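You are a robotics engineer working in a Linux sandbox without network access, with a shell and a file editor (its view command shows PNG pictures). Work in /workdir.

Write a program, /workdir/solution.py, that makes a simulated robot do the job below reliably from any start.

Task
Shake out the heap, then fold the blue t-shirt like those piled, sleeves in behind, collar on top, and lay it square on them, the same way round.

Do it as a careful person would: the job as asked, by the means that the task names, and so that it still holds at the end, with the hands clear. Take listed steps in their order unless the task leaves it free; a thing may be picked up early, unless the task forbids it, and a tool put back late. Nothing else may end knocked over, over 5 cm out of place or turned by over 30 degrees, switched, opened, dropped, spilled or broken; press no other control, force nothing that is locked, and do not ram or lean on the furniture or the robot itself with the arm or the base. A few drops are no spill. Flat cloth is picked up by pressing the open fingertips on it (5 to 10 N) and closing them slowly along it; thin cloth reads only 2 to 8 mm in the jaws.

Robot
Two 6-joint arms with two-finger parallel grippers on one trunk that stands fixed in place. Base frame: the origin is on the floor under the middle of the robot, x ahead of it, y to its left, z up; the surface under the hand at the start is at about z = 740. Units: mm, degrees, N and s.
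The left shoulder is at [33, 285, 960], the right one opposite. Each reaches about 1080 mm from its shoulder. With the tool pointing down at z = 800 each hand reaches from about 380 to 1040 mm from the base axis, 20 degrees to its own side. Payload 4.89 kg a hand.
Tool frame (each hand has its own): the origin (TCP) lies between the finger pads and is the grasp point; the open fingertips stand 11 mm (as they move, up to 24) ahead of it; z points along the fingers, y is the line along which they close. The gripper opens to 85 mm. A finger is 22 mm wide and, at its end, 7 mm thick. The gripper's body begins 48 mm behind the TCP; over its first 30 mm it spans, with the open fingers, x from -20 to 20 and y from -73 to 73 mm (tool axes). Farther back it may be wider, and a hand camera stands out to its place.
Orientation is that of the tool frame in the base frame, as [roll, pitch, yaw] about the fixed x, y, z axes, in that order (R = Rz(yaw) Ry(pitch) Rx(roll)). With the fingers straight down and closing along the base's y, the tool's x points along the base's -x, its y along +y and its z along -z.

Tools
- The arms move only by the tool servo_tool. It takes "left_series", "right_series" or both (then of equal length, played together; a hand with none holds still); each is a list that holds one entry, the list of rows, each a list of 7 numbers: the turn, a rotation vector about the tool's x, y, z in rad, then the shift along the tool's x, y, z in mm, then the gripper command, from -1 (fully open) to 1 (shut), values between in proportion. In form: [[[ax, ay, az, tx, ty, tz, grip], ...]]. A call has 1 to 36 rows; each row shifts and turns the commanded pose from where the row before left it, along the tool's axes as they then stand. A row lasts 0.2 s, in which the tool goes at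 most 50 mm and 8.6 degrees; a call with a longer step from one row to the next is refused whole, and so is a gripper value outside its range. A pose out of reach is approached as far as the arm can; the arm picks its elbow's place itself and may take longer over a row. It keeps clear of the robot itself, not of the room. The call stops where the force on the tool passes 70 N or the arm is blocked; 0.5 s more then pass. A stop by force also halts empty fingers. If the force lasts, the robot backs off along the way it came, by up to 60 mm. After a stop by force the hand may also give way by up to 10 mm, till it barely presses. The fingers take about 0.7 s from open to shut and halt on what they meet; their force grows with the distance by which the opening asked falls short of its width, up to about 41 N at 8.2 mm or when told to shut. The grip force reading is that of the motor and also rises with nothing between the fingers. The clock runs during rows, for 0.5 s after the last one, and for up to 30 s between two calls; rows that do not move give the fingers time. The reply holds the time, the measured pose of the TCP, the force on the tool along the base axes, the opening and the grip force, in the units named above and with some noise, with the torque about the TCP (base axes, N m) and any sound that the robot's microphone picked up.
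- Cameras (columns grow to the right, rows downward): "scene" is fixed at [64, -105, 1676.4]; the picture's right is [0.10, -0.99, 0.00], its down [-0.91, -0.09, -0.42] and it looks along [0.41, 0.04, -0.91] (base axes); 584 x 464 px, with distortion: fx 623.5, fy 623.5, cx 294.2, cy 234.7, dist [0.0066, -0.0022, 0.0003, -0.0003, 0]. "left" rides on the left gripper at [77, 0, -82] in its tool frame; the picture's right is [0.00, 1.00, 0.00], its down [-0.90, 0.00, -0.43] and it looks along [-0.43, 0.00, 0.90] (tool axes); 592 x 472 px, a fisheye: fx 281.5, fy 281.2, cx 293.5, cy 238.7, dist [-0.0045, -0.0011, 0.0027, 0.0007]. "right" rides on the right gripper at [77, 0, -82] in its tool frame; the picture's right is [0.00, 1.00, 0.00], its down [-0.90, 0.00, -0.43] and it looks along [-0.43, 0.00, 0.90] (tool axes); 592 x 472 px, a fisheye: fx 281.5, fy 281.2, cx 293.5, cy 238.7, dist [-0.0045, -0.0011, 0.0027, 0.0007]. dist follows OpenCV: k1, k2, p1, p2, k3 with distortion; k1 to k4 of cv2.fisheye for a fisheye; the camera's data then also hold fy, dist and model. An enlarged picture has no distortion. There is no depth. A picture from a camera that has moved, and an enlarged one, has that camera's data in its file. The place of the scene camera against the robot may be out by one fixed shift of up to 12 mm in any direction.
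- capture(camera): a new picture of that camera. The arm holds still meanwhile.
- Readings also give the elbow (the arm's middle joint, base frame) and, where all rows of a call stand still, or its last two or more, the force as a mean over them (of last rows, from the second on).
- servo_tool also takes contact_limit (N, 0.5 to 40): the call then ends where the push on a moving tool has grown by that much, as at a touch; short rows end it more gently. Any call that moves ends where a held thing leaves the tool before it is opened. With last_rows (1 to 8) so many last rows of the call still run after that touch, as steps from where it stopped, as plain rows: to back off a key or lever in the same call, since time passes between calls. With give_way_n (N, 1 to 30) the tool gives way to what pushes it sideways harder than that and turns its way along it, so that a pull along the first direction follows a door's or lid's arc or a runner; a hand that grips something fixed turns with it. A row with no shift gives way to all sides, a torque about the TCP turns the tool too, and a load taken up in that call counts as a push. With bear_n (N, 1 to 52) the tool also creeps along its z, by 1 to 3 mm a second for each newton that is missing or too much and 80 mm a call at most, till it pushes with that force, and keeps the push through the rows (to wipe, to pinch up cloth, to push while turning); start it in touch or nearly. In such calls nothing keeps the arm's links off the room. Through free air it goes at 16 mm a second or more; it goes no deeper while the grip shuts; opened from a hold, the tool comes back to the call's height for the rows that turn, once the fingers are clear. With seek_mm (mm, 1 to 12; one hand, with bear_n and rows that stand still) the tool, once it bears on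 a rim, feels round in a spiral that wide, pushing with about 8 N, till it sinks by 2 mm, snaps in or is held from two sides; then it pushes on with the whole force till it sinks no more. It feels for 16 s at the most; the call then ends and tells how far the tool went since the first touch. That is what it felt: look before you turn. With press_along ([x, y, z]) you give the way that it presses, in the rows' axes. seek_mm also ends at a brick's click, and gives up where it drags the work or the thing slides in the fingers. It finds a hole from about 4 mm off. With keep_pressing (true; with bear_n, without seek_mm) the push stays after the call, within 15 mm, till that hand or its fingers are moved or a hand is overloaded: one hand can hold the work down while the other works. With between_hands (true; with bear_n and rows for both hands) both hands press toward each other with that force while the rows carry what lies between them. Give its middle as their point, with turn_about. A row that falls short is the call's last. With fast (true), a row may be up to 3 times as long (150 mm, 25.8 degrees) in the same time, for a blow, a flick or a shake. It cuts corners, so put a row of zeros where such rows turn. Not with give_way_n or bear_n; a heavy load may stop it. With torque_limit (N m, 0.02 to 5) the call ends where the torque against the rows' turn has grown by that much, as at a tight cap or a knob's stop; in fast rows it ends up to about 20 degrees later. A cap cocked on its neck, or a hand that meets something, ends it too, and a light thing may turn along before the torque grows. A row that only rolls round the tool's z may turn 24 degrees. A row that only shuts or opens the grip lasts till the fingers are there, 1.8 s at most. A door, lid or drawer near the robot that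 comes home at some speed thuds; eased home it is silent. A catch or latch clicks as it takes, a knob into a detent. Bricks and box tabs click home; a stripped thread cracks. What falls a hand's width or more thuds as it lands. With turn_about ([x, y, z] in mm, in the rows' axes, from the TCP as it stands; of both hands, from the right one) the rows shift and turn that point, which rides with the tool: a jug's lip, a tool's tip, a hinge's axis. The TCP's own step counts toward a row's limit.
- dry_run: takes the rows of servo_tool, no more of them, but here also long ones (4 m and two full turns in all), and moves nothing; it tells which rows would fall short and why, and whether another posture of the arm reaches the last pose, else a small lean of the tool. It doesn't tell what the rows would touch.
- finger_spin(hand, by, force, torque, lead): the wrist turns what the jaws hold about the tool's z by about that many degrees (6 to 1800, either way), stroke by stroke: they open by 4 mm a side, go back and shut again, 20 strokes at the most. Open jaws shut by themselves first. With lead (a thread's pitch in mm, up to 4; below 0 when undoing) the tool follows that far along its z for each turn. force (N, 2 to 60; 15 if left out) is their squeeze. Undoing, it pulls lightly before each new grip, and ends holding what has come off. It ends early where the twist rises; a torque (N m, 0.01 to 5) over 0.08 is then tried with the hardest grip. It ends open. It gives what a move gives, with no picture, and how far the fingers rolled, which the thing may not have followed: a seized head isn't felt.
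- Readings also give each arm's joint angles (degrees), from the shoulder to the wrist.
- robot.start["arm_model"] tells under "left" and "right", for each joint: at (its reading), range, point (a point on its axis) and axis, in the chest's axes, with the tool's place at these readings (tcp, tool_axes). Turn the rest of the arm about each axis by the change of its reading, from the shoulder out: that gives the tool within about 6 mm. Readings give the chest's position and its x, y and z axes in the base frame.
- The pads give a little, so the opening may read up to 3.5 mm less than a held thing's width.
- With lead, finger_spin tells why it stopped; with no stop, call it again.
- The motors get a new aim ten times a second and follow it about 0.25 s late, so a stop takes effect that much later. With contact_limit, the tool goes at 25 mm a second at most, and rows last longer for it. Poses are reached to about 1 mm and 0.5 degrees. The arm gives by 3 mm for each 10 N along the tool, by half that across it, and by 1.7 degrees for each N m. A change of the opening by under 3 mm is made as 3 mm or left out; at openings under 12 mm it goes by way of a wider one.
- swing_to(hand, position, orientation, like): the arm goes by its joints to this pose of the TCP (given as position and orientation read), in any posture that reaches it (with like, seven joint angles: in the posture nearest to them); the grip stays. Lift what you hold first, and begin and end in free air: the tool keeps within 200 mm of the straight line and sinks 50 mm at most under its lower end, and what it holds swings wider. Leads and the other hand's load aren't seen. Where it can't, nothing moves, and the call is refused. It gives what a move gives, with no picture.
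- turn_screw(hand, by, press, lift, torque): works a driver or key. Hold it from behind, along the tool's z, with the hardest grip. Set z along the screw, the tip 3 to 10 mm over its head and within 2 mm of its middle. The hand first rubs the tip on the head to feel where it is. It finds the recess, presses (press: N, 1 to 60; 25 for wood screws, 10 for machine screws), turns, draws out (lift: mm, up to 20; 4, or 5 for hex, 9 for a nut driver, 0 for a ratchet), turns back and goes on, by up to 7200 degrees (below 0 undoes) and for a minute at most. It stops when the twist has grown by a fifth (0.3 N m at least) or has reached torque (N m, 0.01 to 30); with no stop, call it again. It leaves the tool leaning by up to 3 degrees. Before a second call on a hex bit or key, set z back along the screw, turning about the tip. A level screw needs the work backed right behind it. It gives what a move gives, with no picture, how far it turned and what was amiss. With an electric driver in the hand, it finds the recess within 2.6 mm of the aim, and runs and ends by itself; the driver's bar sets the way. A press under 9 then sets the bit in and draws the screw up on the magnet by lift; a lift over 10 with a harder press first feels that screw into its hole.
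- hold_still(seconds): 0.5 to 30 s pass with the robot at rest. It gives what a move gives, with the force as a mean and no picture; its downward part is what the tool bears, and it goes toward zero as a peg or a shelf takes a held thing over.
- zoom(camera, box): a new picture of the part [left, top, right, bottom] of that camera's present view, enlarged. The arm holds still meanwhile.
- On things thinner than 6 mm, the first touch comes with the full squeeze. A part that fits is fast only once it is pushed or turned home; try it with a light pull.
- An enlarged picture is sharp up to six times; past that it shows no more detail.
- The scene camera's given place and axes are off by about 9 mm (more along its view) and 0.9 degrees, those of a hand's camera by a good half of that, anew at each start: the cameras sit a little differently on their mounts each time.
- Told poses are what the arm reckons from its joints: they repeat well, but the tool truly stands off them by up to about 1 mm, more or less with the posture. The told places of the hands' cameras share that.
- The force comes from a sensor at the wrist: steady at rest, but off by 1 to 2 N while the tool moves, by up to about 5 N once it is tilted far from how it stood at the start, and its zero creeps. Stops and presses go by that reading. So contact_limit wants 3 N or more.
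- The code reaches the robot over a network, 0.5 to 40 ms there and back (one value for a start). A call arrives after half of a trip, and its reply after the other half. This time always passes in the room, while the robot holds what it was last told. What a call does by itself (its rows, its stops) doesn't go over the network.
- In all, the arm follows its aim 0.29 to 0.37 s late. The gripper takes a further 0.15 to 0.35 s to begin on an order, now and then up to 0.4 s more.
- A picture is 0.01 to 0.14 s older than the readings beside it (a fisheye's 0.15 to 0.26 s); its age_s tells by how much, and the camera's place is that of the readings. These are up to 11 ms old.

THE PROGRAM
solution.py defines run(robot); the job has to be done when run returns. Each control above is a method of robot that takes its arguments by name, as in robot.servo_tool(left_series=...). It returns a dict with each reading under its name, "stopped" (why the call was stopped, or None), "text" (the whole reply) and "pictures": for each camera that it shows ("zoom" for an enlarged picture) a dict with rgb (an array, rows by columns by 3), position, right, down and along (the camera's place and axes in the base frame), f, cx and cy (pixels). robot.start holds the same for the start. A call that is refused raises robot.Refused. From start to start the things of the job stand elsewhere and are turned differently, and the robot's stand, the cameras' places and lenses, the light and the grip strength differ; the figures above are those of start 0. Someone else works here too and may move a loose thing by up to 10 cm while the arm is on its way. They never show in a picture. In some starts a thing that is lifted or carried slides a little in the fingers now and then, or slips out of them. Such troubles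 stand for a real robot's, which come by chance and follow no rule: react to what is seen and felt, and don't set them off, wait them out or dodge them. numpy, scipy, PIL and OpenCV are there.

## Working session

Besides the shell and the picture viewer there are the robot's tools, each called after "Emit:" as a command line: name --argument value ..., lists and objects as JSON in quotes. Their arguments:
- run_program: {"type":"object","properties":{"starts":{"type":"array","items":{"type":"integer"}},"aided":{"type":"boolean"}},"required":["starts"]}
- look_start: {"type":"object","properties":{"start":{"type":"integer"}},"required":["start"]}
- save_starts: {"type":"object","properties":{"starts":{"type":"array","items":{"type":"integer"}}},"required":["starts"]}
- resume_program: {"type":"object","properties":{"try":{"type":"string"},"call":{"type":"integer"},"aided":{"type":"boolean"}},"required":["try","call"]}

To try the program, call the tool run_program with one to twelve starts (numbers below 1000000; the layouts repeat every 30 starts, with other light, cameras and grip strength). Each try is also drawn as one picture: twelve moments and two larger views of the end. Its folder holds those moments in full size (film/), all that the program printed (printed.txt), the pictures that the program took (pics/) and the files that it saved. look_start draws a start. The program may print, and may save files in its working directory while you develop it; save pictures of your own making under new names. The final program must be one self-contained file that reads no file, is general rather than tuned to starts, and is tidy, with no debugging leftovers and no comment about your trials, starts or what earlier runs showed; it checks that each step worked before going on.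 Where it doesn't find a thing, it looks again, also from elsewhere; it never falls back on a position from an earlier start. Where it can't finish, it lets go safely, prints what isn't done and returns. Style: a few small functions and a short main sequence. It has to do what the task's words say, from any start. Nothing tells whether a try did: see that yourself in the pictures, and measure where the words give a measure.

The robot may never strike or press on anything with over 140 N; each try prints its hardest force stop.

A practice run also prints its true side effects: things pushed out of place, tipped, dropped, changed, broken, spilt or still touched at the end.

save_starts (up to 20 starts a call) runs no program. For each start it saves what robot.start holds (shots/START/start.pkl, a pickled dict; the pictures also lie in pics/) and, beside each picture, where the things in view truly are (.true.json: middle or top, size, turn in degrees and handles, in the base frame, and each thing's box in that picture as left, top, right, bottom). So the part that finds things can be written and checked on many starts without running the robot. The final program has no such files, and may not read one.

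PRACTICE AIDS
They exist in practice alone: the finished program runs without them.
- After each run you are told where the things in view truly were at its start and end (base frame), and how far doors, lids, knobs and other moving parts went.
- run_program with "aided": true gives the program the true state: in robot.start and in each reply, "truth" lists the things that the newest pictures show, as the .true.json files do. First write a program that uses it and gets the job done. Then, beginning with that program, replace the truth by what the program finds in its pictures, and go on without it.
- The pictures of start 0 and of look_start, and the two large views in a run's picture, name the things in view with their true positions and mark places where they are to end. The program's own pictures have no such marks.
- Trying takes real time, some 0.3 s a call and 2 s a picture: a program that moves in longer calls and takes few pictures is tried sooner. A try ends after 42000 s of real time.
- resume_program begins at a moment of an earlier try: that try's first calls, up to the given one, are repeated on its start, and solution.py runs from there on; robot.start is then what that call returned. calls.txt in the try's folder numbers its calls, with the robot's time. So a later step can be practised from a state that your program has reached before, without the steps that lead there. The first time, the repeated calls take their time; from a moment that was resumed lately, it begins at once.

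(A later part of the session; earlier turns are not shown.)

```bash
cd /workdir; cat dev/st.py dev/fv.py dev/m6.py dev/m7.py dev/mall.sh; cat dev/mock.py; nproc; free -g
```

```text
# all looks of tries as rows of top views: st.py res run_start[:from:to] ...
import sys,re; sys.path.insert(0,'/workdir/dev')
from show import *
from tv import topview
res=float(sys.argv[1]); rows=[]
for arg in sys.argv[2:]:
    run,*r=arg.split(':'); L=open(f'/workdir/runs/{run}/log.txt').read().split('\n')
    near,far,left=map(float,[l for l in L if re.match(r'\d',l)][0].split()[:3]); row=[]
    looks=[]
    for i,l in enumerate(L):
        m=re.match(r'#(\d+) cap left',l)
        if m and 'cap right' in L[i+1] and (L[i+2].startswith('===') or L[i-1].startswith('snap')):
            t=re.findall(r"'(\w+)'",L[i+2]) if L[i+2].startswith('===') else [L[i-1][5:]]
            looks.append((int(m[1]),t[-1] if t else 'start'))
    for n,t in looks[slice(*map(int,r)) if r else slice(1,None)]:
        im=topview(run,[n,n+1],(int(far)-700,int(far)+20),(int(left)-880,int(left)+20),745,res)
        cv2.putText(im,f'{run[-2:]} {t}',(45,20),0,0.55,(0,0,255),2); row.append(im)
    rows.append(row)
n=max(map(len,rows)); n=min(n,int(1900/rows[0][0].shape[1])); ims=[]
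for r in rows: ims+=r+[r[0]*0]*(-len(r)%n)
tile(ims,n)
# final view: packet in the pile's true frame.  fv.py run:n ...
import sys; sys.path.insert(0,'/workdir/dev')
from show import *
from lay import LAY
L={v[0]:v for v in LAY.values()}
def final(run,n,z=795,res=1.,pile=None):
    d=pickle.load(open(glob.glob(f'/workdir/runs/{run}/c{int(n):03d}_*.pkl')[0],'rb'))
    _,_,px,py,ang=L[int(run.split('start')[1])%30]
    if pile: px,py,ang=pile
    a=np.radians(ang); up=np.array([np.cos(a),np.sin(a)]); lf=np.array([-up[1],up[0]])
    U,V=np.meshgrid(np.arange(230,-230,-res),np.arange(200,-200,-res),indexing='ij')
    P=np.dstack([px+U*up[0]+V*lf[0],py+U*up[1]+V*lf[1],0*U+z])
    u,v,_=project(d['pic'],P)
    im=cv2.remap(d['pic']['rgb'][:,:,::-1].copy(),u.astype('f4'),v.astype('f4'),cv2.INTER_CUBIC)
    f=lambda a,b:(int((200-b)/res),int((230-a)/res))
    cv2.rectangle(im,f(186,143),f(-186,-143),(0,255,255),1)
    fn=lambda p:f((p[:2]-[px,py])@up,(p[:2]-[px,py])@lf)
    return label(marks(im,d,fn),run+':'+str(n))
if __name__=='__main__':
    tile([final(*a.split(':')[:2],*map(float,a.split(':')[2:])) for a in sys.argv[1:]],min(4,len(sys.argv)-1))
# kinematic check of all handling steps on every layout, with made-up cloth
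import sys,os,glob,pickle; sys.path[:0]=['/workdir','/workdir/dev']; os.chdir('/tmp')
import solution as S, numpy as np, types
from mock import Mock
import m3
S.press=lambda arms,aims,f:(arms.go(aims),aims)[1]
S.snap=lambda *a:0
S.note=lambda *a:0
PILE=S.Pile
NS=types.SimpleNamespace
def bench(s):
    f=f'/tmp/bench{s}.pkl'
    S.Pile=PILE
    if not os.path.exists(f) or not os.path.getsize(f): pickle.dump(m3.bench(s),open(f,'wb'))
    return pickle.load(open(f,'rb'))
def strip(collar,up,L=680):
    return NS(length=L,up=up,width=lambda d:262,place=lambda o,d:collar-d*up+o*S.across(up))
def stretch(self,most):
    self.go(self.to(self.centre - S.unit(self.angle) * (self.true-self.span) / 2, span=self.true))
S.Hold.stretch=stretch
rec={}
old=S.let_go
def let_go(arms,hands,slide,*after):
    rec['p']={h:arms.pose[h][:2].copy() for h in hands}; old(arms,hands,slide,*after)
S.let_go=let_go
if __name__=='__main__':
  what=sys.argv[1]
  for s in map(int,sys.argv[2:]):
    b=bench(s); m=Mock(s); m.bench=b; a=S.Arms(S.Logged(m)); a.left_edge=b.left; print('==',s,b.near,b.far,b.left,round(b.pile.left))
    a.go({h: S.pose(h, (540, 260 * S.SIDE[h]), S.TABLE + 460, 0) for h in S.HANDS}); a.go(S.look_poses(b)); pl=b.pile.left
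    P=b.pile; S.Pile=lambda pics:P
    if 'h' in what:
        heap=[t for t in m.start['truth'] if 'works' in t['name']][0]
        c=np.mean(np.array(heap['own_corners'])[:,:2],0) if 'own_corners' in heap else None
        S.shake_heap(a,b,NS(points=c[None])); print('  heap',c.round(),m.t)
        tipxy=np.array([max(b.near+170,450),pl+170])*.8+.2*rec['p']['left']
        S.shake_by_tip(a,b,NS(tip=lambda h,sc:tipxy,points=((tipxy+rec['p']['left'])/2)[None]),None); print('  tip',tipxy.round(),m.t)
        ends={'left':rec['p']['left'].copy(),'right':tipxy}
        S.Hold.true=780
        S.spread(a,b,S.pinch_pair(a,ends),1,dict.fromkeys(S.HANDS,20)); print('  ends',{h:p.round() for h,p in rec['p'].items()},m.t)
    for upper in S.HANDS if 'f' in what else ():
      lower=[h for h in S.HANDS if h!=upper][0]
      for way in (1,-1):
        S.Hold.true=670; t=m.t
        xm=(max(b.near,340)+b.far)/2
        pts={'left':np.array([xm+way*100,min(pl+700,b.left-40)]),'right':np.array([min(xm-way*80,S.farthest('right',pl+90,950)),pl+90])}
        print(' flank',upper,way)
        S.spread(a,b,S.pinch_pair(a,pts),way,{upper:55,lower:12}); p=rec['p']
        print('   ->',{h:q.round() for h,q in p.items()},round(m.t-t,1)); t=m.t
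        # the far side's pins
        sh=p[upper]-[way*275,0]; hem=p[lower]-[way*350,0]
        F=NS(out=np.array([-way,0]),shoulder=lambda o:sh,hem=lambda o:hem,hands=lambda:(upper,lower))
        S.fold_sides(a,b,F,262); p=rec['p']
        print('   sides',{h:q.round() for h,q in p.items()},round(m.t-t,1)); t=m.t
        up=S.unit(90*S.SIDE[upper]); collar=p[upper]+45*up+[way*131,0]
        S.lay_on_pile(a,b,strip(collar,up)); print('   pile',collar.round(),round(m.t-t,1))
        a.go(S.look_poses(b))
# run advance() on saved picture pairs with the kinematic mock:  m7.py run:left:right:last ...
import sys,os,glob,pickle,time; sys.path[:0]=['/workdir','/workdir/dev']; os.chdir('/tmp')
import solution as S, numpy as np, types
from mock import Mock
import m6
S.note=lambda *a:print('     ',*[round(float(x),2) if isinstance(x,(float,np.floating)) else x for x in a]) if not str(a[0]).startswith('#') else 0
S.Hold.true=700
for arg in sys.argv[1:]:
    run,l,r,last=arg.split(':'); s=int(run.split('start')[1]); b=m6.bench(s); P=b.pile; S.Pile=lambda p:P
    m=Mock(s); m.bench=b; a=S.Arms(S.Logged(m)); a.left_edge=b.left; a.go(S.look_poses(b)); a.collar=S.unit(-90)
    D={h:pickle.load(open(f'/workdir/runs/{run}/c{int(n):03d}_{h}.pkl','rb'))['pic'] for h,n in (('left',l),('right',r))}
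    a.picture=lambda c:D[c]
    print('==',arg); t=time.time()
    try: print('   ->',S.advance(a,b,[last] if last else []),round(m.t),'s; cpu',round(time.time()-t,1))
    except S.Trouble as e: print('   trouble',e)
cd /workdir; w=$1; shift
(python dev/m6.py $w $(seq 0 14) > /tmp/a.txt 2>&1 &  python dev/m6.py $w $(seq 15 29) > /tmp/b.txt 2>&1; wait); cat /tmp/a.txt /tmp/b.txt | grep -v -e '^   ->' -e '^   sides' -e '^   pile' -e '^  heap' -e '^  tip' -e '^  ends' | awk '/^==/{h=$0;next} /^ flank/{f=$0;next} {if(h)print h; h=""; print f, $0}' | cut -c1-230
import pickle,sys,json,numpy as np
sys.path.insert(0,'/workdir/dev')
from kin import *
def segdist(a,b,c,d):
    t=np.linspace(0,1,12)[:,None]
    return np.linalg.norm((a+(b-a)*t)[:,None]-(c+(d-c)*t)[None],axis=2).min()
class Mock:
    mock=True
    class Refused(Exception): pass
    def __init__(s,start,truthfn=None):
        s.start=pickle.load(open(f'/workdir/shots/{start}/start.pkl','rb'))
        s.start['truth']=sum([json.load(open(f'/workdir/shots/{start}/pics/000_{c}.true.json'))['things'] for c in('scene','left','right')],[])
        s.arm={h:Arm(s.start['arm_model'][h]) for h in('left','right')}
        s.q={h:s.arm[h].at.copy() for h in s.arm}; s.t=0; s.g={h:-1 for h in s.arm}; s.truthfn=truthfn; s.issues=[]; s.n=0
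    def reply(s):
        r=dict(time=round(s.t,1),stopped=None,text='',pictures={})
        for h in s.arm:
            x,R,_,_=s.arm[h].fk(s.q[h])
            r[h+'_position']=list(x); r[h+'_orientation']=list(Rot.from_matrix(R).as_euler('xyz',degrees=True))
            r[h+'_force']=[0,0,0]; r[h+'_grip_width']=max(4,(1-s.g[h])*42.5); r[h+'_grasp_force']=0
            r[h+'_joint angles']=list(np.degrees(np.insert(s.q[h],2,0)))
        return r
    def caps(s,h):
        x,R,P,A=s.arm[h].fk(s.q[h]); z=R[:,2]; w=55 if s.g[h]<0.5 else 45
        return [(P[2],P[3],42),(P[3],P[4],45),(P[4]+(P[4]-P[5])*.4,P[5],45),(P[5]-z*50,x-z*140,45),(x-z*100+R[:,1]*(w-30),x-z*100-R[:,1]*(w-30),35),(x-z*60+R[:,1]*(w-10),x-z*60-R[:,1]*(w-10),18),(x+R@[77,0,-92],x+R@[77,0,-100],22),(x,x-z*50,8)]
    def servo_tool(s,left_series=None,right_series=None,fast=False,**kw):
        s.n+=1
        ser={h:v[0] for h,v in(('left',left_series),('right',right_series)) if v}
        T={h:s.arm[h].fk(s.q[h])[:2] for h in ser}; k=3 if fast else 1; bad={}
        N=len(next(iter(ser.values()))); assert N<=36
        for i in range(N):
            for h in ser:
                r=np.array(ser[h][i]); p,R=T[h]
                if np.linalg.norm(r[3:6])>50*k or np.degrees(np.linalg.norm(r[:3]))>8.6*k: bad[h+' step']=(i,r.round(2).tolist())
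                T[h]=p+R@r[3:6],R@Rot.from_rotvec(r[:3]).as_matrix()
                q,e,P=s.arm[h].ik(*T[h],s.q[h])
                if np.degrees(np.abs(q-s.q[h]).max())>40: bad[h+' speed']=(i,np.degrees(q-s.q[h]).round().tolist())
                s.q[h]=q; s.g[h]=r[6]
                if e>2: bad[h+' reach']=(i,round(e),T[h][0].round().tolist(),np.degrees(q).round().tolist())
                low=[min(a[2],b[2])-w for a,b,w in s.caps(h)[:-1]]
                if min(low)<745: bad[h+' low']=(i,np.round(low).tolist())
            L,Rr=s.caps('left'),s.caps('right')
            d=min((segdist(a,b,c,e)-w-v,j,k2) for j,(a,b,w) in enumerate(L) for k2,(c,e,v) in enumerate(Rr))
            if d[0]<32 and d[0]<bad.get('near',(0,(99,)))[1][0]: bad['near']=(i,(round(d[0]),*d[1:]))
            if getattr(s,'bench',None):
                w=max(max(a[1],c[1])+r for a,c,r in L[:7])+15-s.bench.left
                f=max(max(a[0],c[0])+r for a,c,r in L+Rr)-s.bench.far
                if w>125 and w>bad.get('shelf',(0,0))[1]: bad['shelf']=(i,round(w))
                if f>25 and f>bad.get('wall',(0,0))[1]: bad['wall']=(i,round(f))
            for h in ser:
                if abs(np.degrees(s.q[h][2]))>152: bad[h+' elbow']=(i,round(np.degrees(s.q[h][2])))
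            s.t+=.2
        s.t+=.5
        if bad and not(N<3 and s.issues) and not (N==10 and s.issues and s.issues[-1][0]>=s.n-2): s.issues.append((s.n,bad)); import traceback; print('   !!!',[f.name for f in traceback.extract_stack()[1:-4] if f.name not in('go','play')],bad)
        return s.reply()
    def capture(s,camera):
        s.n+=1
        r=s.reply(); r['pictures']={camera:s.start['pictures'][camera]}
        if s.truthfn: r['truth']=s.truthfn(s,r)
        return r
    def zoom(s,camera,box):
        r=s.capture(camera); r['pictures']['zoom']=r['pictures'][camera]; return r
2
               total        used        free      shared  buff/cache   available
Mem:               3           0           3           0           0           3
Swap:              0           0           0
```

```bash
cd /workdir; ls runs/016_start56; cat runs/016_start56/log.txt | cut -c1-220; cat dev/lay.py; cat dev/layouts.py | head -50
```

```text
c002_left.pkl
c003_right.pkl
c005_left.pkl
c006_right.pkl
c011_left.pkl
c012_right.pkl
c019_left.pkl
c020_right.pkl
c033_left.pkl
c034_right.pkl
c044_left.pkl
c045_right.pkl
c051_left.pkl
c052_right.pkl
c054_right.pkl
c059_left.pkl
c060_right.pkl
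c063_scene.pkl
c066_left.pkl
c067_right.pkl
c068_scene.pkl
c071_left.pkl
c072_right.pkl
c073_scene.pkl
calls.txt
film.png
log.txt
printed.txt
solution.py
texts.txt
#1 rows 4 t=1.5 (+1.5) real 5 |l [ 540  260 1224] F[0.3 0.2 0.2] w85.3 |r [ 540 -260 1224] F[ 0.1 -0.4  0. ] w85.3 
#2 cap left
#3 cap right [[429, -156, 742], [407, -127, 741], [461, -80, 770], [454, -93, 744]] [311.0, -35.0, 819.0] 0.12
#4 rows 5 t=3.5 (+2.0) real 5 |l [ 571  258 1104] F[-0.5  0.1  0.2] w85.3 |r [ 571 -185 1104] F[-0.3  0.1  0.1] w85.3 
194.0 892.0 468.0 [ 424.9 -510.9] -4.06 -355.24
#5 cap left
#6 cap right [[429, -156, 742], [407, -127, 741], [461, -80, 770], [454, -93, 744]] [311.0, -35.0, 819.0] 0.12
=== look [] extent 306.2 19.86 area 49028
#7 rows 8 t=8.4 (+4.9) real 392 |l [354 -82 849] F[0.3 0.4 0.5] w6.1 |r [ 415 -571 1142] F[ 0.3 -0.4  0. ] w85.3 
#8 rows 20 t=13.6 (+5.2) real 246 |l [ 435 -172 1553] F[ 2.7 -0.9 -4.5] w4.8 
hang 4.8
#9 rows 14 t=17.0 (+3.4) real 378 |l [782 347 784] F[-1.2 -0.8  3.1] w4.8 
#10 rows 8 t=20.7 (+3.7) real 207 |l [ 573  258 1103] F[0.5 0.1 0.1] w85.3 |r [ 574 -187 1104] F[ 0.  -0.1  0. ] w85.3 
#11 cap left
#12 cap right [[663, -3, 742], [566, -78, 741], [567, 96, 741], [713, 203, 773]] [745.0, 264.0, 742.0] 0.25
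=== look ['heap'] extent 555.49 64.17 area 85492
flank -1 score -0.08 share 0.65 [ 606.6 -140.9] 234.83 corner 0.38 False letters 0.0
flank 1 score -0.69 share 0.44 [764.8 421.2] 116.53 corner 0.0 False letters 0.0
tip [558. -80.] -111.86
#13 rows 8 t=24.5 (+3.8) real 73 |l [557 -80 779] F[ 0.  -0.1  0.6] w50.3 |r [ 415 -570 1143] F[ 0.   0.  -0.2] w85.3 
#14 rows 3 t=25.7 (+1.2) real 54 |l [559 -80 764] F[0.4 0.4 4.6] w50.7 
press left 736.7 4.0
#15 rows 10 t=28.4 (+2.7) real 142 |l [571 -85 766] F[-3.3  2.4 13.7] w8.2 
#16 rows 20 t=33.5 (+5.1) real 251 |l [ 437 -170 1548] F[ 3.  -0.6 -4.4] w7.5 
hang 7.5
#17 rows 14 t=36.9 (+3.4) real 167 |l [782 346 782] F[-0.4 -0.7  1.9] w7.1 
#18 rows 8 t=40.2 (+3.3) real 100 |l [ 570  257 1102] F[-0.1  0.6  0.2] w85.3 |r [ 571 -185 1104] F[ 0.1 -0.3  0.6] w85.3 
#19 cap left
#20 cap right [[721, 100, 786], [802, 364, 757], [528, -29, 789], [393, -127, 749]] [491.0, -96.0, 742.0] 0.3
=== look ['heap', 'tip'] extent 683.76 50.82 area 100588
flank -1 score -0.46 share 0.28 [502.8 127.7] 164.55 corner 0.0 False letters 0.0
flank 1 score -0.89 share 0.42 [715.3 389.6] 117.08 corner 0.0 False letters 0.0
ends {'left': array([820., 382.]), 'right': array([ 408., -120.])}
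#21 rows 7 t=42.8 (+2.6) real 26 |l [821 380 780] F[0.4 0.  0.2] w50.3 |r [ 408 -121  780] F[ 0.4 -0.2  0.3] w50.3 
#22 rows 3 t=44.0 (+1.2) real 52 |l [820 381 767] F[-2.1 -0.4 13.6] w52.4 |r [ 408 -120  762] F[ 0.1 -0.3  3.4] w50.3 
press left 736.8 13.4 right 736.7 3.1
#23 rows 10 t=46.7 (+2.7) real 123 |l [835 382 769] F[ 0.3  0.4 19.1] w4.8 |r [ 398 -112  765] F[1.3 0.1 4.5] w4.1 
#24 rows 11 t=50.4 (+3.7) real 192 |l [ 364  348 1288] F[ 0.3 -0.3 -0.3] w3.7 |r [ 363 -276 1290] F[-0.2  0.3 -0.9] w4.1 
#25 rows 1 t=52.1 (+1.7) real 94 |l [ 359  351 1294] F[ 0.3 -0.4 -0.2] w3.7 |r [ 360 -313 1294] F[ 0.7  1.  -0.5] w4.1 
stretch 663.49 0.7 0.3
#26 rows 1 t=52.9 (+0.8) real 42 |l [ 359  351 1294] F[ 0.3 -0.7 -0.3] w3.7 |r [ 360 -348 1294] F[-0.1  1.1 -0.6] w4.1 
stretch 698.49 0.9 0.3
#27 rows 1 t=53.8 (+0.9) real 37 |l [ 359  351 1294] F[ 0.3 -0.7 -1. ] w3.7 |r [ 360 -363 1294] F[ 0.   1.4 -0.6] w4.1 
stretch 713.49 1.05 0.3
#28 rows 1 t=54.6 (+0.8) real 35 |l [ 359  351 1294] F[ 0.2 -1.1 -0.5] w3.7 |r [ 360 -378 1294] F[ 0.   1.7 -0.9] w4.1 
stretch 728.49 1.4 0.3
#29 rows 1 t=55.5 (+0.9) real 34 |l [ 359  351 1294] F[ 0.2 -1.7 -0.2] w3.7 |r [ 360 -394 1294] F[ 0.6  1.7 -0.7] w4.1 
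stretch 743.49 1.7 0.3
#30 rows 1 t=56.3 (+0.8) real 30 |l [ 359  351 1294] F[ 0.3 -2.2 -0.5] w3.7 |r [ 361 -408 1293] F[ 0.2  2.7 -0.9] w4.1 
stretch 758.49 2.45 0.3
#31 rows 23 t=62.5 (+6.2) real 291 |l [826 432 778] F[-0.4 -0.5  2.1] w3.7 |r [ 829 -303  783] F[0.1 0.8 0.1] w4.1 
#32 rows 8 t=66.2 (+3.7) real 105 |l [ 572  259 1103] F[0.1 0.1 0.5] w85.3 |r [ 571 -186 1103] F[ 0.   0.  -0.1] w85.3 
#33 cap left
#34 cap right [[633, 173, 742], [790, 431, 758], [361, 180, 741], [874, -280, 751]] [529.0, -158.0, 742.0] 0.71
=== look ['heap', 'tip', 'ends'] extent 750.65 99.66 area 253236
flank -1 score 0.94 share 1.0 [ 515.3 -169.3] 229.77 corner 0.71 False letters 2644.0
flank 1 score 0.53 share 0.67 [ 619.5 -250. ] 269.37 corner 0.71 False letters 1380.0
flank points {'right': array([444.6, -36.1]), 'left': array([786., 442.])}
#35 rows 8 t=69.9 (+3.7) real 57 |l [784 435 779] F[-0.1  1.1  1.5] w50.0 |r [443 -35 782] F[ 0.4 -0.4  0. ] w50.3 
#36 rows 3 t=71.2 (+1.3) real 53 |l [786 436 765] F[-1.5  0.9  6.4] w50.3 |r [445 -36 763] F[-1.   0.9  4.6] w50.7 
press left 739.4 4.9 right 736.7 4.6
#37 rows 10 t=74.8 (+3.6) real 168 |l [800 436 768] F[-0.8  1.4 11.6] w5.1 |r [435 -28 766] F[ 2.1  0.9 11.8] w3.7 
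#38 rows 11 t=78.0 (+3.2) real 146 |l [ 822  307 1288] F[ 1.   0.  -1.2] w4.4 |r [ 821 -260 1284] F[-1.1 -0.6 -0.2] w3.1 
#39 rows 1 t=79.0 (+1.0) real 39 |l [ 819  305 1292] F[ 1.3 -0.3 -1.1] w4.4 |r [ 819 -296 1293] F[-1.1 -0.1 -0.7] w3.1 
stretch 600.86 0.1 -0.3
#40 rows 1 t=80.1 (+1.1) real 37 |l [ 819  304 1293] F[ 1.2 -1.3 -0.9] w4.4 |r [ 819 -329 1293] F[-1.2  1.  -0.2] w3.1 
stretch 635.86 1.15 -0.3
#41 rows 1 t=80.9 (+0.8) real 26 |l [ 819  305 1292] F[ 1.7 -3.  -1.2] w4.4 |r [ 819 -344 1292] F[-1.4  2.9 -0.6] w3.1 
stretch 650.86 2.95 -0.3
#42 rows 22 t=86.0 (+5.1) real 181 |l [369 391 778] F[-0.5 -2.2  1. ] w4.1 |r [ 362 -262  780] F[1.1 2.8 0.4] w3.1 
#43 rows 7 t=89.0 (+3.0) real 96 |l [ 571  259 1103] F[0.2 0.5 0.4] w85.3 |r [ 575 -186 1103] F[ 0.  -0.4 -0.2] w85.3 
#44 cap left
#45 cap right [[756, 340, 742], [331, 329, 761], [481, -118, 741], [832, -179, 749]] [478.0, -291.0, 742.0] 0.8
=== look ['heap', 'tip', 'ends', 'flank'] extent 747.75 56.01 area 284060
flank 1 score 0.97 share 1.0 [ 479.2 -308.5] 264.42 corner 1.0 True letters 2424.0
flank -1 score 0.63 share 0.79 [ 634.2 -300.2] 280.65 corner 1.0 True letters 1296.0
fold {'right': array([ 620.5, -266.1]), 'left': array([664.3, 331.8])}
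#46 rows 6 t=91.5 (+2.5) real 27 |l [667 331 781] F[-0.2  0.2  0.3] w50.0 |r [ 622 -266  780] F[0.1 0.  0.1] w50.3 
#47 rows 3 t=92.8 (+1.3) real 54 |l [664 332 763] F[-0.3 -0.4  6.7] w50.3 |r [ 621 -266  762] F[0.  0.  4.8] w50.7 
press left 736.7 6.4 right 736.7 4.7
#48 rows 10 t=96.0 (+3.2) real 220 |l [678 331 766] F[-2.2 -0.3 15. ] w4.1 |r [ 607 -265  766] F[ 1.9 -0.4  9.4] w4.4 
#49 rows 34 t=103.5 (+7.5) real 384 |l [669 378 775] F[-0.6 -2.9  1.8] w4.1 |r [ 671 -270  776] F[-0.6  2.6 -0.2] w4.4 
#50 rows 7 t=106.2 (+2.7) real 110 |l [ 574  258 1103] F[ 0.5  0.4 -0.6] w85.3 |r [ 570 -185 1102] F[ 0.8 -0.3 -0.6] w84.7 
#51 cap left
#52 cap right [[627, 379, 742], [468, 367, 742], [623, -145, 741], [517, -160, 745]] [562.0, -288.0, 742.0] 0.53
=== look ['heap', 'tip', 'ends', 'flank', 'sides'] extent 728.01 74.05 area 186380
strip [ 564. -303.] -88.02 len 683.0 w 273.84 277.12 280.31 bulge 14.86 6.22 letters 2752.0 off -2.36
#53 rows 5 t=108.1 (+1.9) real 8 |r [ 416 -511 1144] F[ 0.1 -0.4  0.1] w84.7 
#54 cap right [[627, 379, 742], [468, 367, 742], [623, -145, 741], [517, -160, 745]] [562.0, -288.0, 742.0] 0.53
pile [ 420.9 -525.4] -3.75 351.08 278.22 pins {'left': array([671.8,  71. ]), 'right': array([430.7,  62.7])}
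#55 rows 10 t=111.0 (+2.9) real 34 |l [674  71 781] F[0.2 0.4 0.6] w50.3 |r [430  61 779] F[ 0.3 -0.6  0.2] w50.0 
#56 rows 3 t=112.8 (+1.8) real 99 |l [672  71 765] F[0.3 1.3 8.4] w50.7 |r [430  62 764] F[-0.6 -1.3  7.4] w50.3 
press left 737.8 7.8 right 737.8 7.2
#57 rows 10 t=115.5 (+2.7) real 254 |l [672  83 769] F[ 1.  -1.7 15.7] w6.5 |r [431  76 767] F[ 1.2 -4.1 11.9] w8.2 
#58 rows 18 t=119.7 (+4.2) real 338 |l [ 613 -398 1165] F[ 2.7 -1.2 -3.4] w5.4 |r [ 608 -662 1172] F[ 0.  0. -1.] w6.1 
snap over pile
#59 cap left
#60 cap right [[617, -403, 852], [587, -689, 846], [605, -606, 855], [597, -475, 876]] [608.0, -512.0, 813.0] 0.1
#61 rows 13 t=122.7 (+3.0) real 165 |l [ 332 -392  895] F[ 0.7 -0.4  0. ] w5.1 |r [ 312 -647  893] F[ 0.8 -0.3 -0.1] w6.1 
#62 rows 13 t=123.9 (+1.2) real 67 |l [ 333 -392  895] F[ 0.7 -0.2  0.2] w29.9 |r [ 312 -647  893] F[ 0.6 -0.4  0.2] w29.9 stopped in row 2 (left hand): the arm was blocked (arm near the other arm); the commanded pose is
TROUBLE stopped in row 2 (left hand): the arm was blocked (arm near the other arm); the commanded pose is now the measured one
snap trouble
#63 cap scene
#64 rows 2 t=125.2 (+1.3) real 50 |l [ 333 -394  913] F[-0.1  0.1 -0.3] w40.1 |r [ 311 -644  914] F[ 0.2 -0.8 -0.6] w40.1 
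#65 rows 10 t=128.7 (+3.5) real 15 |l [ 571  258 1104] F[ 0.3 -0.1  0.1] w85.3 |r [ 571 -206 1103] F[ 0.  -0.3  0.1] w85.3 
#66 cap left
#67 cap right [[540, -349, 742], [526, -678, 762], [556, -610, 788], [527, -476, 792]] [606.0, -515.0, 789.0] 0.32
TROUBLE the shirt is not in view
snap trouble
#68 cap scene
#69 rows 2 t=131.7 (+3.0) real 13 |l [ 571  258 1104] F[0.2 0.2 0.1] w40.1 |r [ 572 -205 1103] F[ 0.2 -0.5  0.4] w39.4 
#70 rows 1 t=133.3 (+1.6) real 7 |l [ 571  258 1104] F[0.3 0.4 0.1] w85.3 |r [ 572 -205 1103] F[ 0.2 -0.4  0.6] w85.3 
#71 cap left
#72 cap right [[540, -349, 742], [526, -678, 762], [556, -610, 788], [527, -476, 792]] [606.0, -515.0, 789.0] 0.32
TROUBLE the shirt is not in view
snap trouble
#73 cap scene
#74 rows 2 t=135.5 (+2.2) real 7 |l [ 571  258 1104] F[0.2 0.5 0.3] w39.4 |r [ 572 -205 1103] F[ 0.  -0.4  0.2] w40.5 
#75 rows 1 t=136.9 (+1.4) real 3 |l [ 571  258 1104] F[0.  0.2 0.5] w85.3 |r [ 572 -205 1103] F[ 0.1 -0.4  0. ] w84.7 
finished ['heap', 'tip', 'ends', 'flank', 'sides', 'trouble', 'trouble', 'trouble'] 5805.39
LAY= {(366, 9): (0, 190, 497.0, -412.0, 17.0), (716, 63): (1, 445, 793.0, -360.0, 17.0), (654, -13): (2, 445, 785.0, -366.0, 13.0), (466, 52): (3, 255, 622.0, -337.0, -13.0), (722, 132): (4, 490, 753.0, -200.0, 9.0), (662, 38): (5, 390, 685.0, -319.0, 11.0), (679, 63): (6, 440, 713.0, -365.0, 9.0), (436, 23): (7, 190, 502.0, -410.0, -12.0), (456, 23): (8, 300, 636.0, -359.0, 14.0), (538, 156): (9, 350, 652.0, -205.0, 2.0), (604, 39): (10, 390, 724.0, -276.0, 19.0), (418, 34): (11, 190, 548.0, -408.0, 19.0), (628, 112): (12, 380, 719.0, -312.0, -6.0), (545, 34): (13, 280, 631.0, -276.0, -1.0), (676, 209): (14, 445, 817.0, -107.0, -1.0), (395, -168): (15, 195, 532.0, -537.0, 5.0), (714, 80): (16, 445, 742.0, -363.0, 11.0), (403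, -110): (17, 195, 559.0, -408.0, 2.0), (462, -51): (18, 200, 521.0, -439.0, -3.0), (534, -61): (19, 305, 656.0, -354.0, -9.0), (524, -74): (20, 295, 633.0, -411.0, 7.0), (488, 72): (21, 250, 500.0, -349.0, -6.0), (480, -94): (22, 250, 601.0, -406.0, 19.0), (536, -70): (23, 290, 658.0, -343.0, -9.0), (402, -159): (24, 200, 459.0, -433.0, 11.0), (556, 79): (25, 350, 680.0, -337.0, 13.0), (356, -78): (26, 200, 430.0, -522.0, -3.0), (441, -71): (27, 245, 540.0, -422.0, -5.0), (457, -47): (28, 170, 549.0, -411.0, -16.0), (478, 27): (29, 300, 562.0, -308.0, 5.0)}
import json,numpy as np
near=[190,445,445,255,490,390,440,190,300,350,390,190,380,280,445,195,445,195,200,305,295,250,250,290,200,350,200,245,170,300]
out={}
for s in range(30):
    th={}
    for c in ('scene','left','right'):
        for t in json.load(open(f'shots/{s}/pics/000_{c}.true.json'))['things']: th[(t['name'],t['centre'][2])]=t
    h=th[('blue works t-shirt',786.)]['centre']; p=th[('folded blue t-shirt',777.)]
    out[(int(h[0]),int(h[1]))]=(s,near[s],p['centre'][0],p['centre'][1],p['yaw']+90)
print('LAY=',out)
```

View /workdir/start0/pics/000_scene.png

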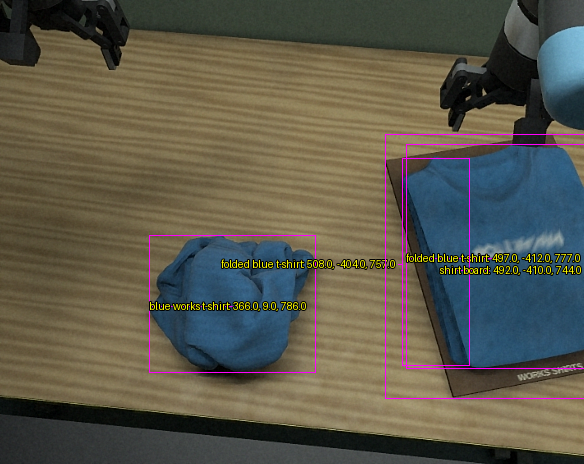

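```bash
cd /workdir; python dev/st.py 2.4 016_start56 016_start49 016_start39 016_start42 016_start30; cat dev/tv.py dev/show.py | head -80
```

```text
# top view from hand pictures with a 50 mm grid:  tv.py run cols x0,x1,y0,y1,z n1+n2 ...
import sys; sys.path.insert(0,'/workdir/dev')
from show import *
def topview(run,ns,xr,yr,z,res=1.25):
    acc=0;W=0
    for n in ns:
        d=pickle.load(open(glob.glob(f'/workdir/runs/{run}/c{int(n):03d}_*.pkl')[0],'rb'))
        im,ok=ortho(d['pic'],z,xr,yr,res)
        X=xr[1]-np.arange(im.shape[0])*res; Y=yr[1]-np.arange(im.shape[1])*res; p=d['pic']['position']
        w=ok*(((X[:,None]-p[0])**2+(Y[None]-p[1])**2+(p[2]-z)**2)/500**2)**-12*np.where(im.max(2)<45,1e-6,1)+1e-30
        acc=acc+im[:,:,::-1]*w[...,None];W=W+w
        if d.get('truth'): T=d
    im=np.ascontiguousarray((acc/W[...,None]).astype('u1'))
    fn=lambda p:((yr[1]-p[1])/res,(xr[1]-p[0])/res)
    for x in range(-(-xr[0]//100)*100,xr[1],100):
        cv2.putText(im,str(x),(0,int((xr[1]-x)/res)),0,.35,(255,255,255),1)
        for y in range(-(-yr[0]//100)*100,yr[1],100):
            u,v=fn((x,y)); cv2.drawMarker(im,(int(u),int(v)),(255,255,255),0,5); cv2.putText(im,str(y),(int(u)-10,im.shape[0]-3),0,.35,(255,255,255),1)
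    return label(marks(im,T,fn) if 'T' in dir() else im,ns[-1])
if __name__=='__main__':
    b=list(map(int,sys.argv[3].split(',')))
    tile([topview(sys.argv[1],a.split('+'),b[:2],b[2:4],b[4]) for a in sys.argv[4:]],int(sys.argv[2]))
import pickle,glob,sys,cv2,numpy as np
sys.path.insert(0,'/workdir/dev')
from geo import *
def load(pat):
    return [pickle.load(open(f,'rb')) for f in sorted(glob.glob(pat))]
def tile(ims,cols,out='/workdir/out/m.png'):
    h=max(i.shape[0] for i in ims);w=max(i.shape[1] for i in ims)
    ims=[np.pad(i,((0,h-i.shape[0]),(0,w-i.shape[1]),(0,0))) for i in ims]
    while len(ims)%cols: ims.append(ims[0]*0)
    cv2.imwrite(out,np.vstack([np.hstack(ims[i:i+cols]) for i in range(0,len(ims),cols)]))
def label(im,t):
    im=np.ascontiguousarray(im); cv2.putText(im,str(t),(5,20),0,0.6,(0,255,255),2); return im
def marks(im,d,fn):
    if d.get('truth'):
        for i,p in enumerate(d['truth']['own_corners']+[d['truth']['neck']]):
            u,v=fn(np.array(p)); cv2.circle(im,(int(u),int(v)),4,(0,0,255),1); cv2.putText(im,'ABCDN'[i],(int(u)+4,int(v)),0,.45,(0,0,255),1)
    return im
def top(d,res=2.,xr=(200,1100),yr=(-250,750),z=745):
    im,ok=ortho(d['pic'],z,xr,yr,res); im=im[:,:,::-1].copy()
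    return marks(im,d,lambda p:((yr[1]-p[1])/res,(xr[1]-p[0])/res))
def raw(d,flip=True):
    im=d['pic']['rgb'][:,:,::-1]; h,w=im.shape[:2]
    if flip: im=im[::-1,::-1]
    def fn(p):
        u,v,_=project(d['pic'],p); return (w-1-u,h-1-v) if flip else (u,v)
    return marks(im.copy(),d,fn)
import json
def pics(run):
    out=[]
    for f in sorted(glob.glob(f'{run}/pics/*.png')):
        p={k:(np.array(v) if isinstance(v,list) else v) for k,v in json.load(open(f[:-3]+'json')).items()}
        p['rgb']=cv2.imread(f)[:,:,::-1].copy(); out.append(dict(pic=p,name=f.split('/')[-1][:-4]))
    return out
```

View /workdir/out/m.png

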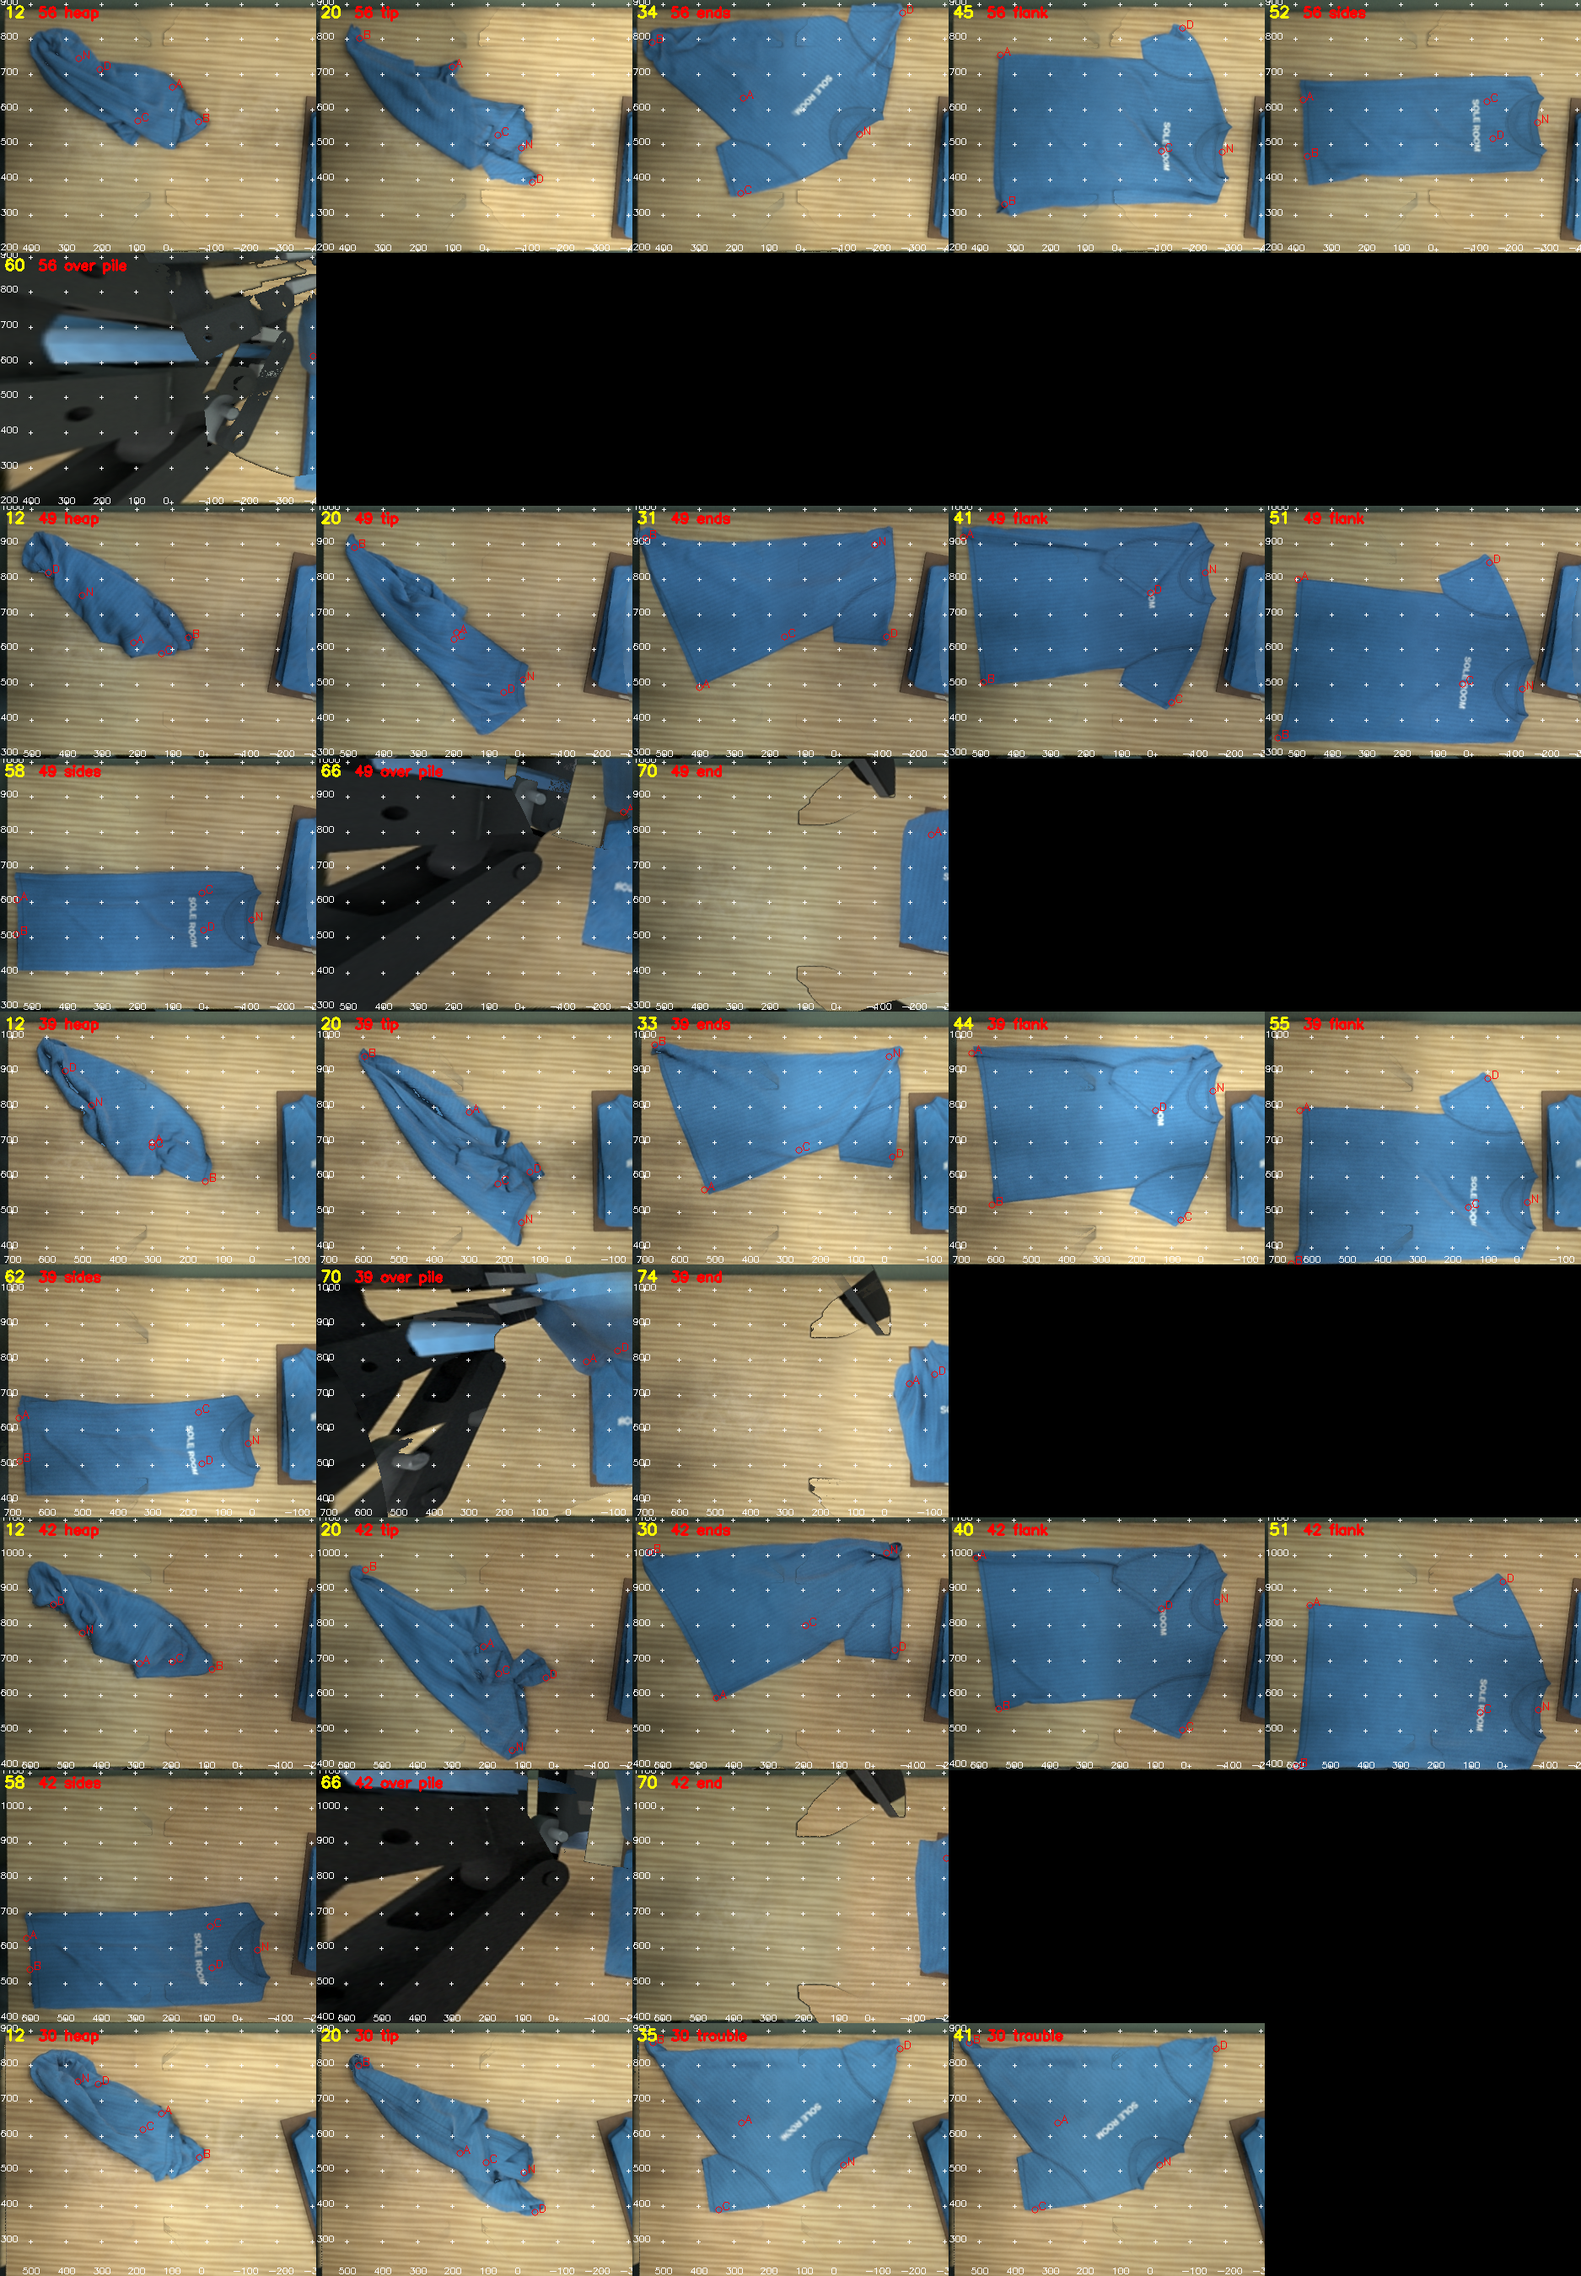

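```bash
cd /workdir; python dev/st.py 2.4 016_start31:1:7 016_start33:1:7 016_start34:1:7 016_start44:1:7 016_start45:1:7 016_start52:1:7 016_start54:1:7; for s in 30 31 33 34 39 42 44 45 49 52 54 56; do echo $s; grep -A3 "look \['heap', 'tip', 'ends'\]" runs/016_start$s/log.txt | cut -c1-150; done
```

```text
30
31
=== look ['heap', 'tip', 'ends'] extent 716.23 60.93 area 211160
flank -1 score 0.62 share 0.65 [1098.2  -82. ] 292.98 corner 1.0 False letters 0.0
flank 1 score 0.56 share 0.7 [ 809.4 -116.8] 269.93 corner 0.75 True letters 0.0
tip [706. 472.] -56.46
33
=== look ['heap', 'tip', 'ends'] extent 727.28 64.42 area 181048
flank 1 score 0.53 share 0.65 [ 643.3 -133.4] 274.1 corner 0.62 False letters 4.0
flank -1 score 0.42 share 0.56 [962.2 -70.6] 303.25 corner 1.0 False letters 484.0
tip [532. 420.] -50.91
34
=== look ['heap', 'tip', 'ends'] extent 746.69 65.98 area 212412
flank -1 score 0.54 share 0.6 [1081.5   60.4] 298.16 corner 1.0 True letters 0.0
flank 1 score 0.34 share 0.3 [949.2 677.6] 77.43 corner 1.0 False letters 0.0
tip [574. 560.] -37.31
39
=== look ['heap', 'tip', 'ends'] extent 762.07 63.84 area 213260
flank -1 score 0.68 share 0.7 [1037.9    6.1] 296.04 corner 1.0 True letters 0.0
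flank 1 score 0.56 share 0.7 [717.1 -37.5] 269.22 corner 0.67 False letters 0.0
flank points {'right': array([889.7,  -9.6]), 'left': array([574., 510.])}
42
=== look ['heap', 'tip', 'ends'] extent 782.62 67.3 area 231320
flank -1 score 0.74 share 0.7 [1102.7  -37.5] 299.24 corner 1.0 True letters 0.0
flank 1 score 0.45 share 0.4 [910.8 577. ] 91.99 corner 1.0 True letters 0.0
flank points {'right': array([956.1, -62.3]), 'left': array([610., 440.])}
44
=== look ['heap', 'tip', 'ends'] extent 750.5 64.25 area 146356
flank 1 score 0.47 share 0.77 [688.5  94.7] 269.45 corner 0.5 False letters 0.0
flank -1 score 0.32 share 0.42 [980.2 127.7] 291.33 corner 0.04 False letters 0.0
tip [658. 464.] -32.2
45
49
=== look ['heap', 'tip', 'ends'] extent 777.36 66.34 area 222368
flank -1 score 0.67 share 0.7 [1012.9 -117.4] 297.58 corner 1.0 True letters 0.0
flank 1 score 0.44 share 0.35 [855.  525.1] 86.95 corner 1.0 True letters 0.0
flank points {'right': array([ 865.7, -137.9]), 'left': array([518., 396.])}
52
54
56
=== look ['heap', 'tip', 'ends'] extent 750.65 99.66 area 253236
flank -1 score 0.94 share 1.0 [ 515.3 -169.3] 229.77 corner 0.71 False letters 2644.0
flank 1 score 0.53 share 0.67 [ 619.5 -250. ] 269.37 corner 0.71 False letters 1380.0
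flank points {'right': array([444.6, -36.1]), 'left': array([786., 442.])}
```

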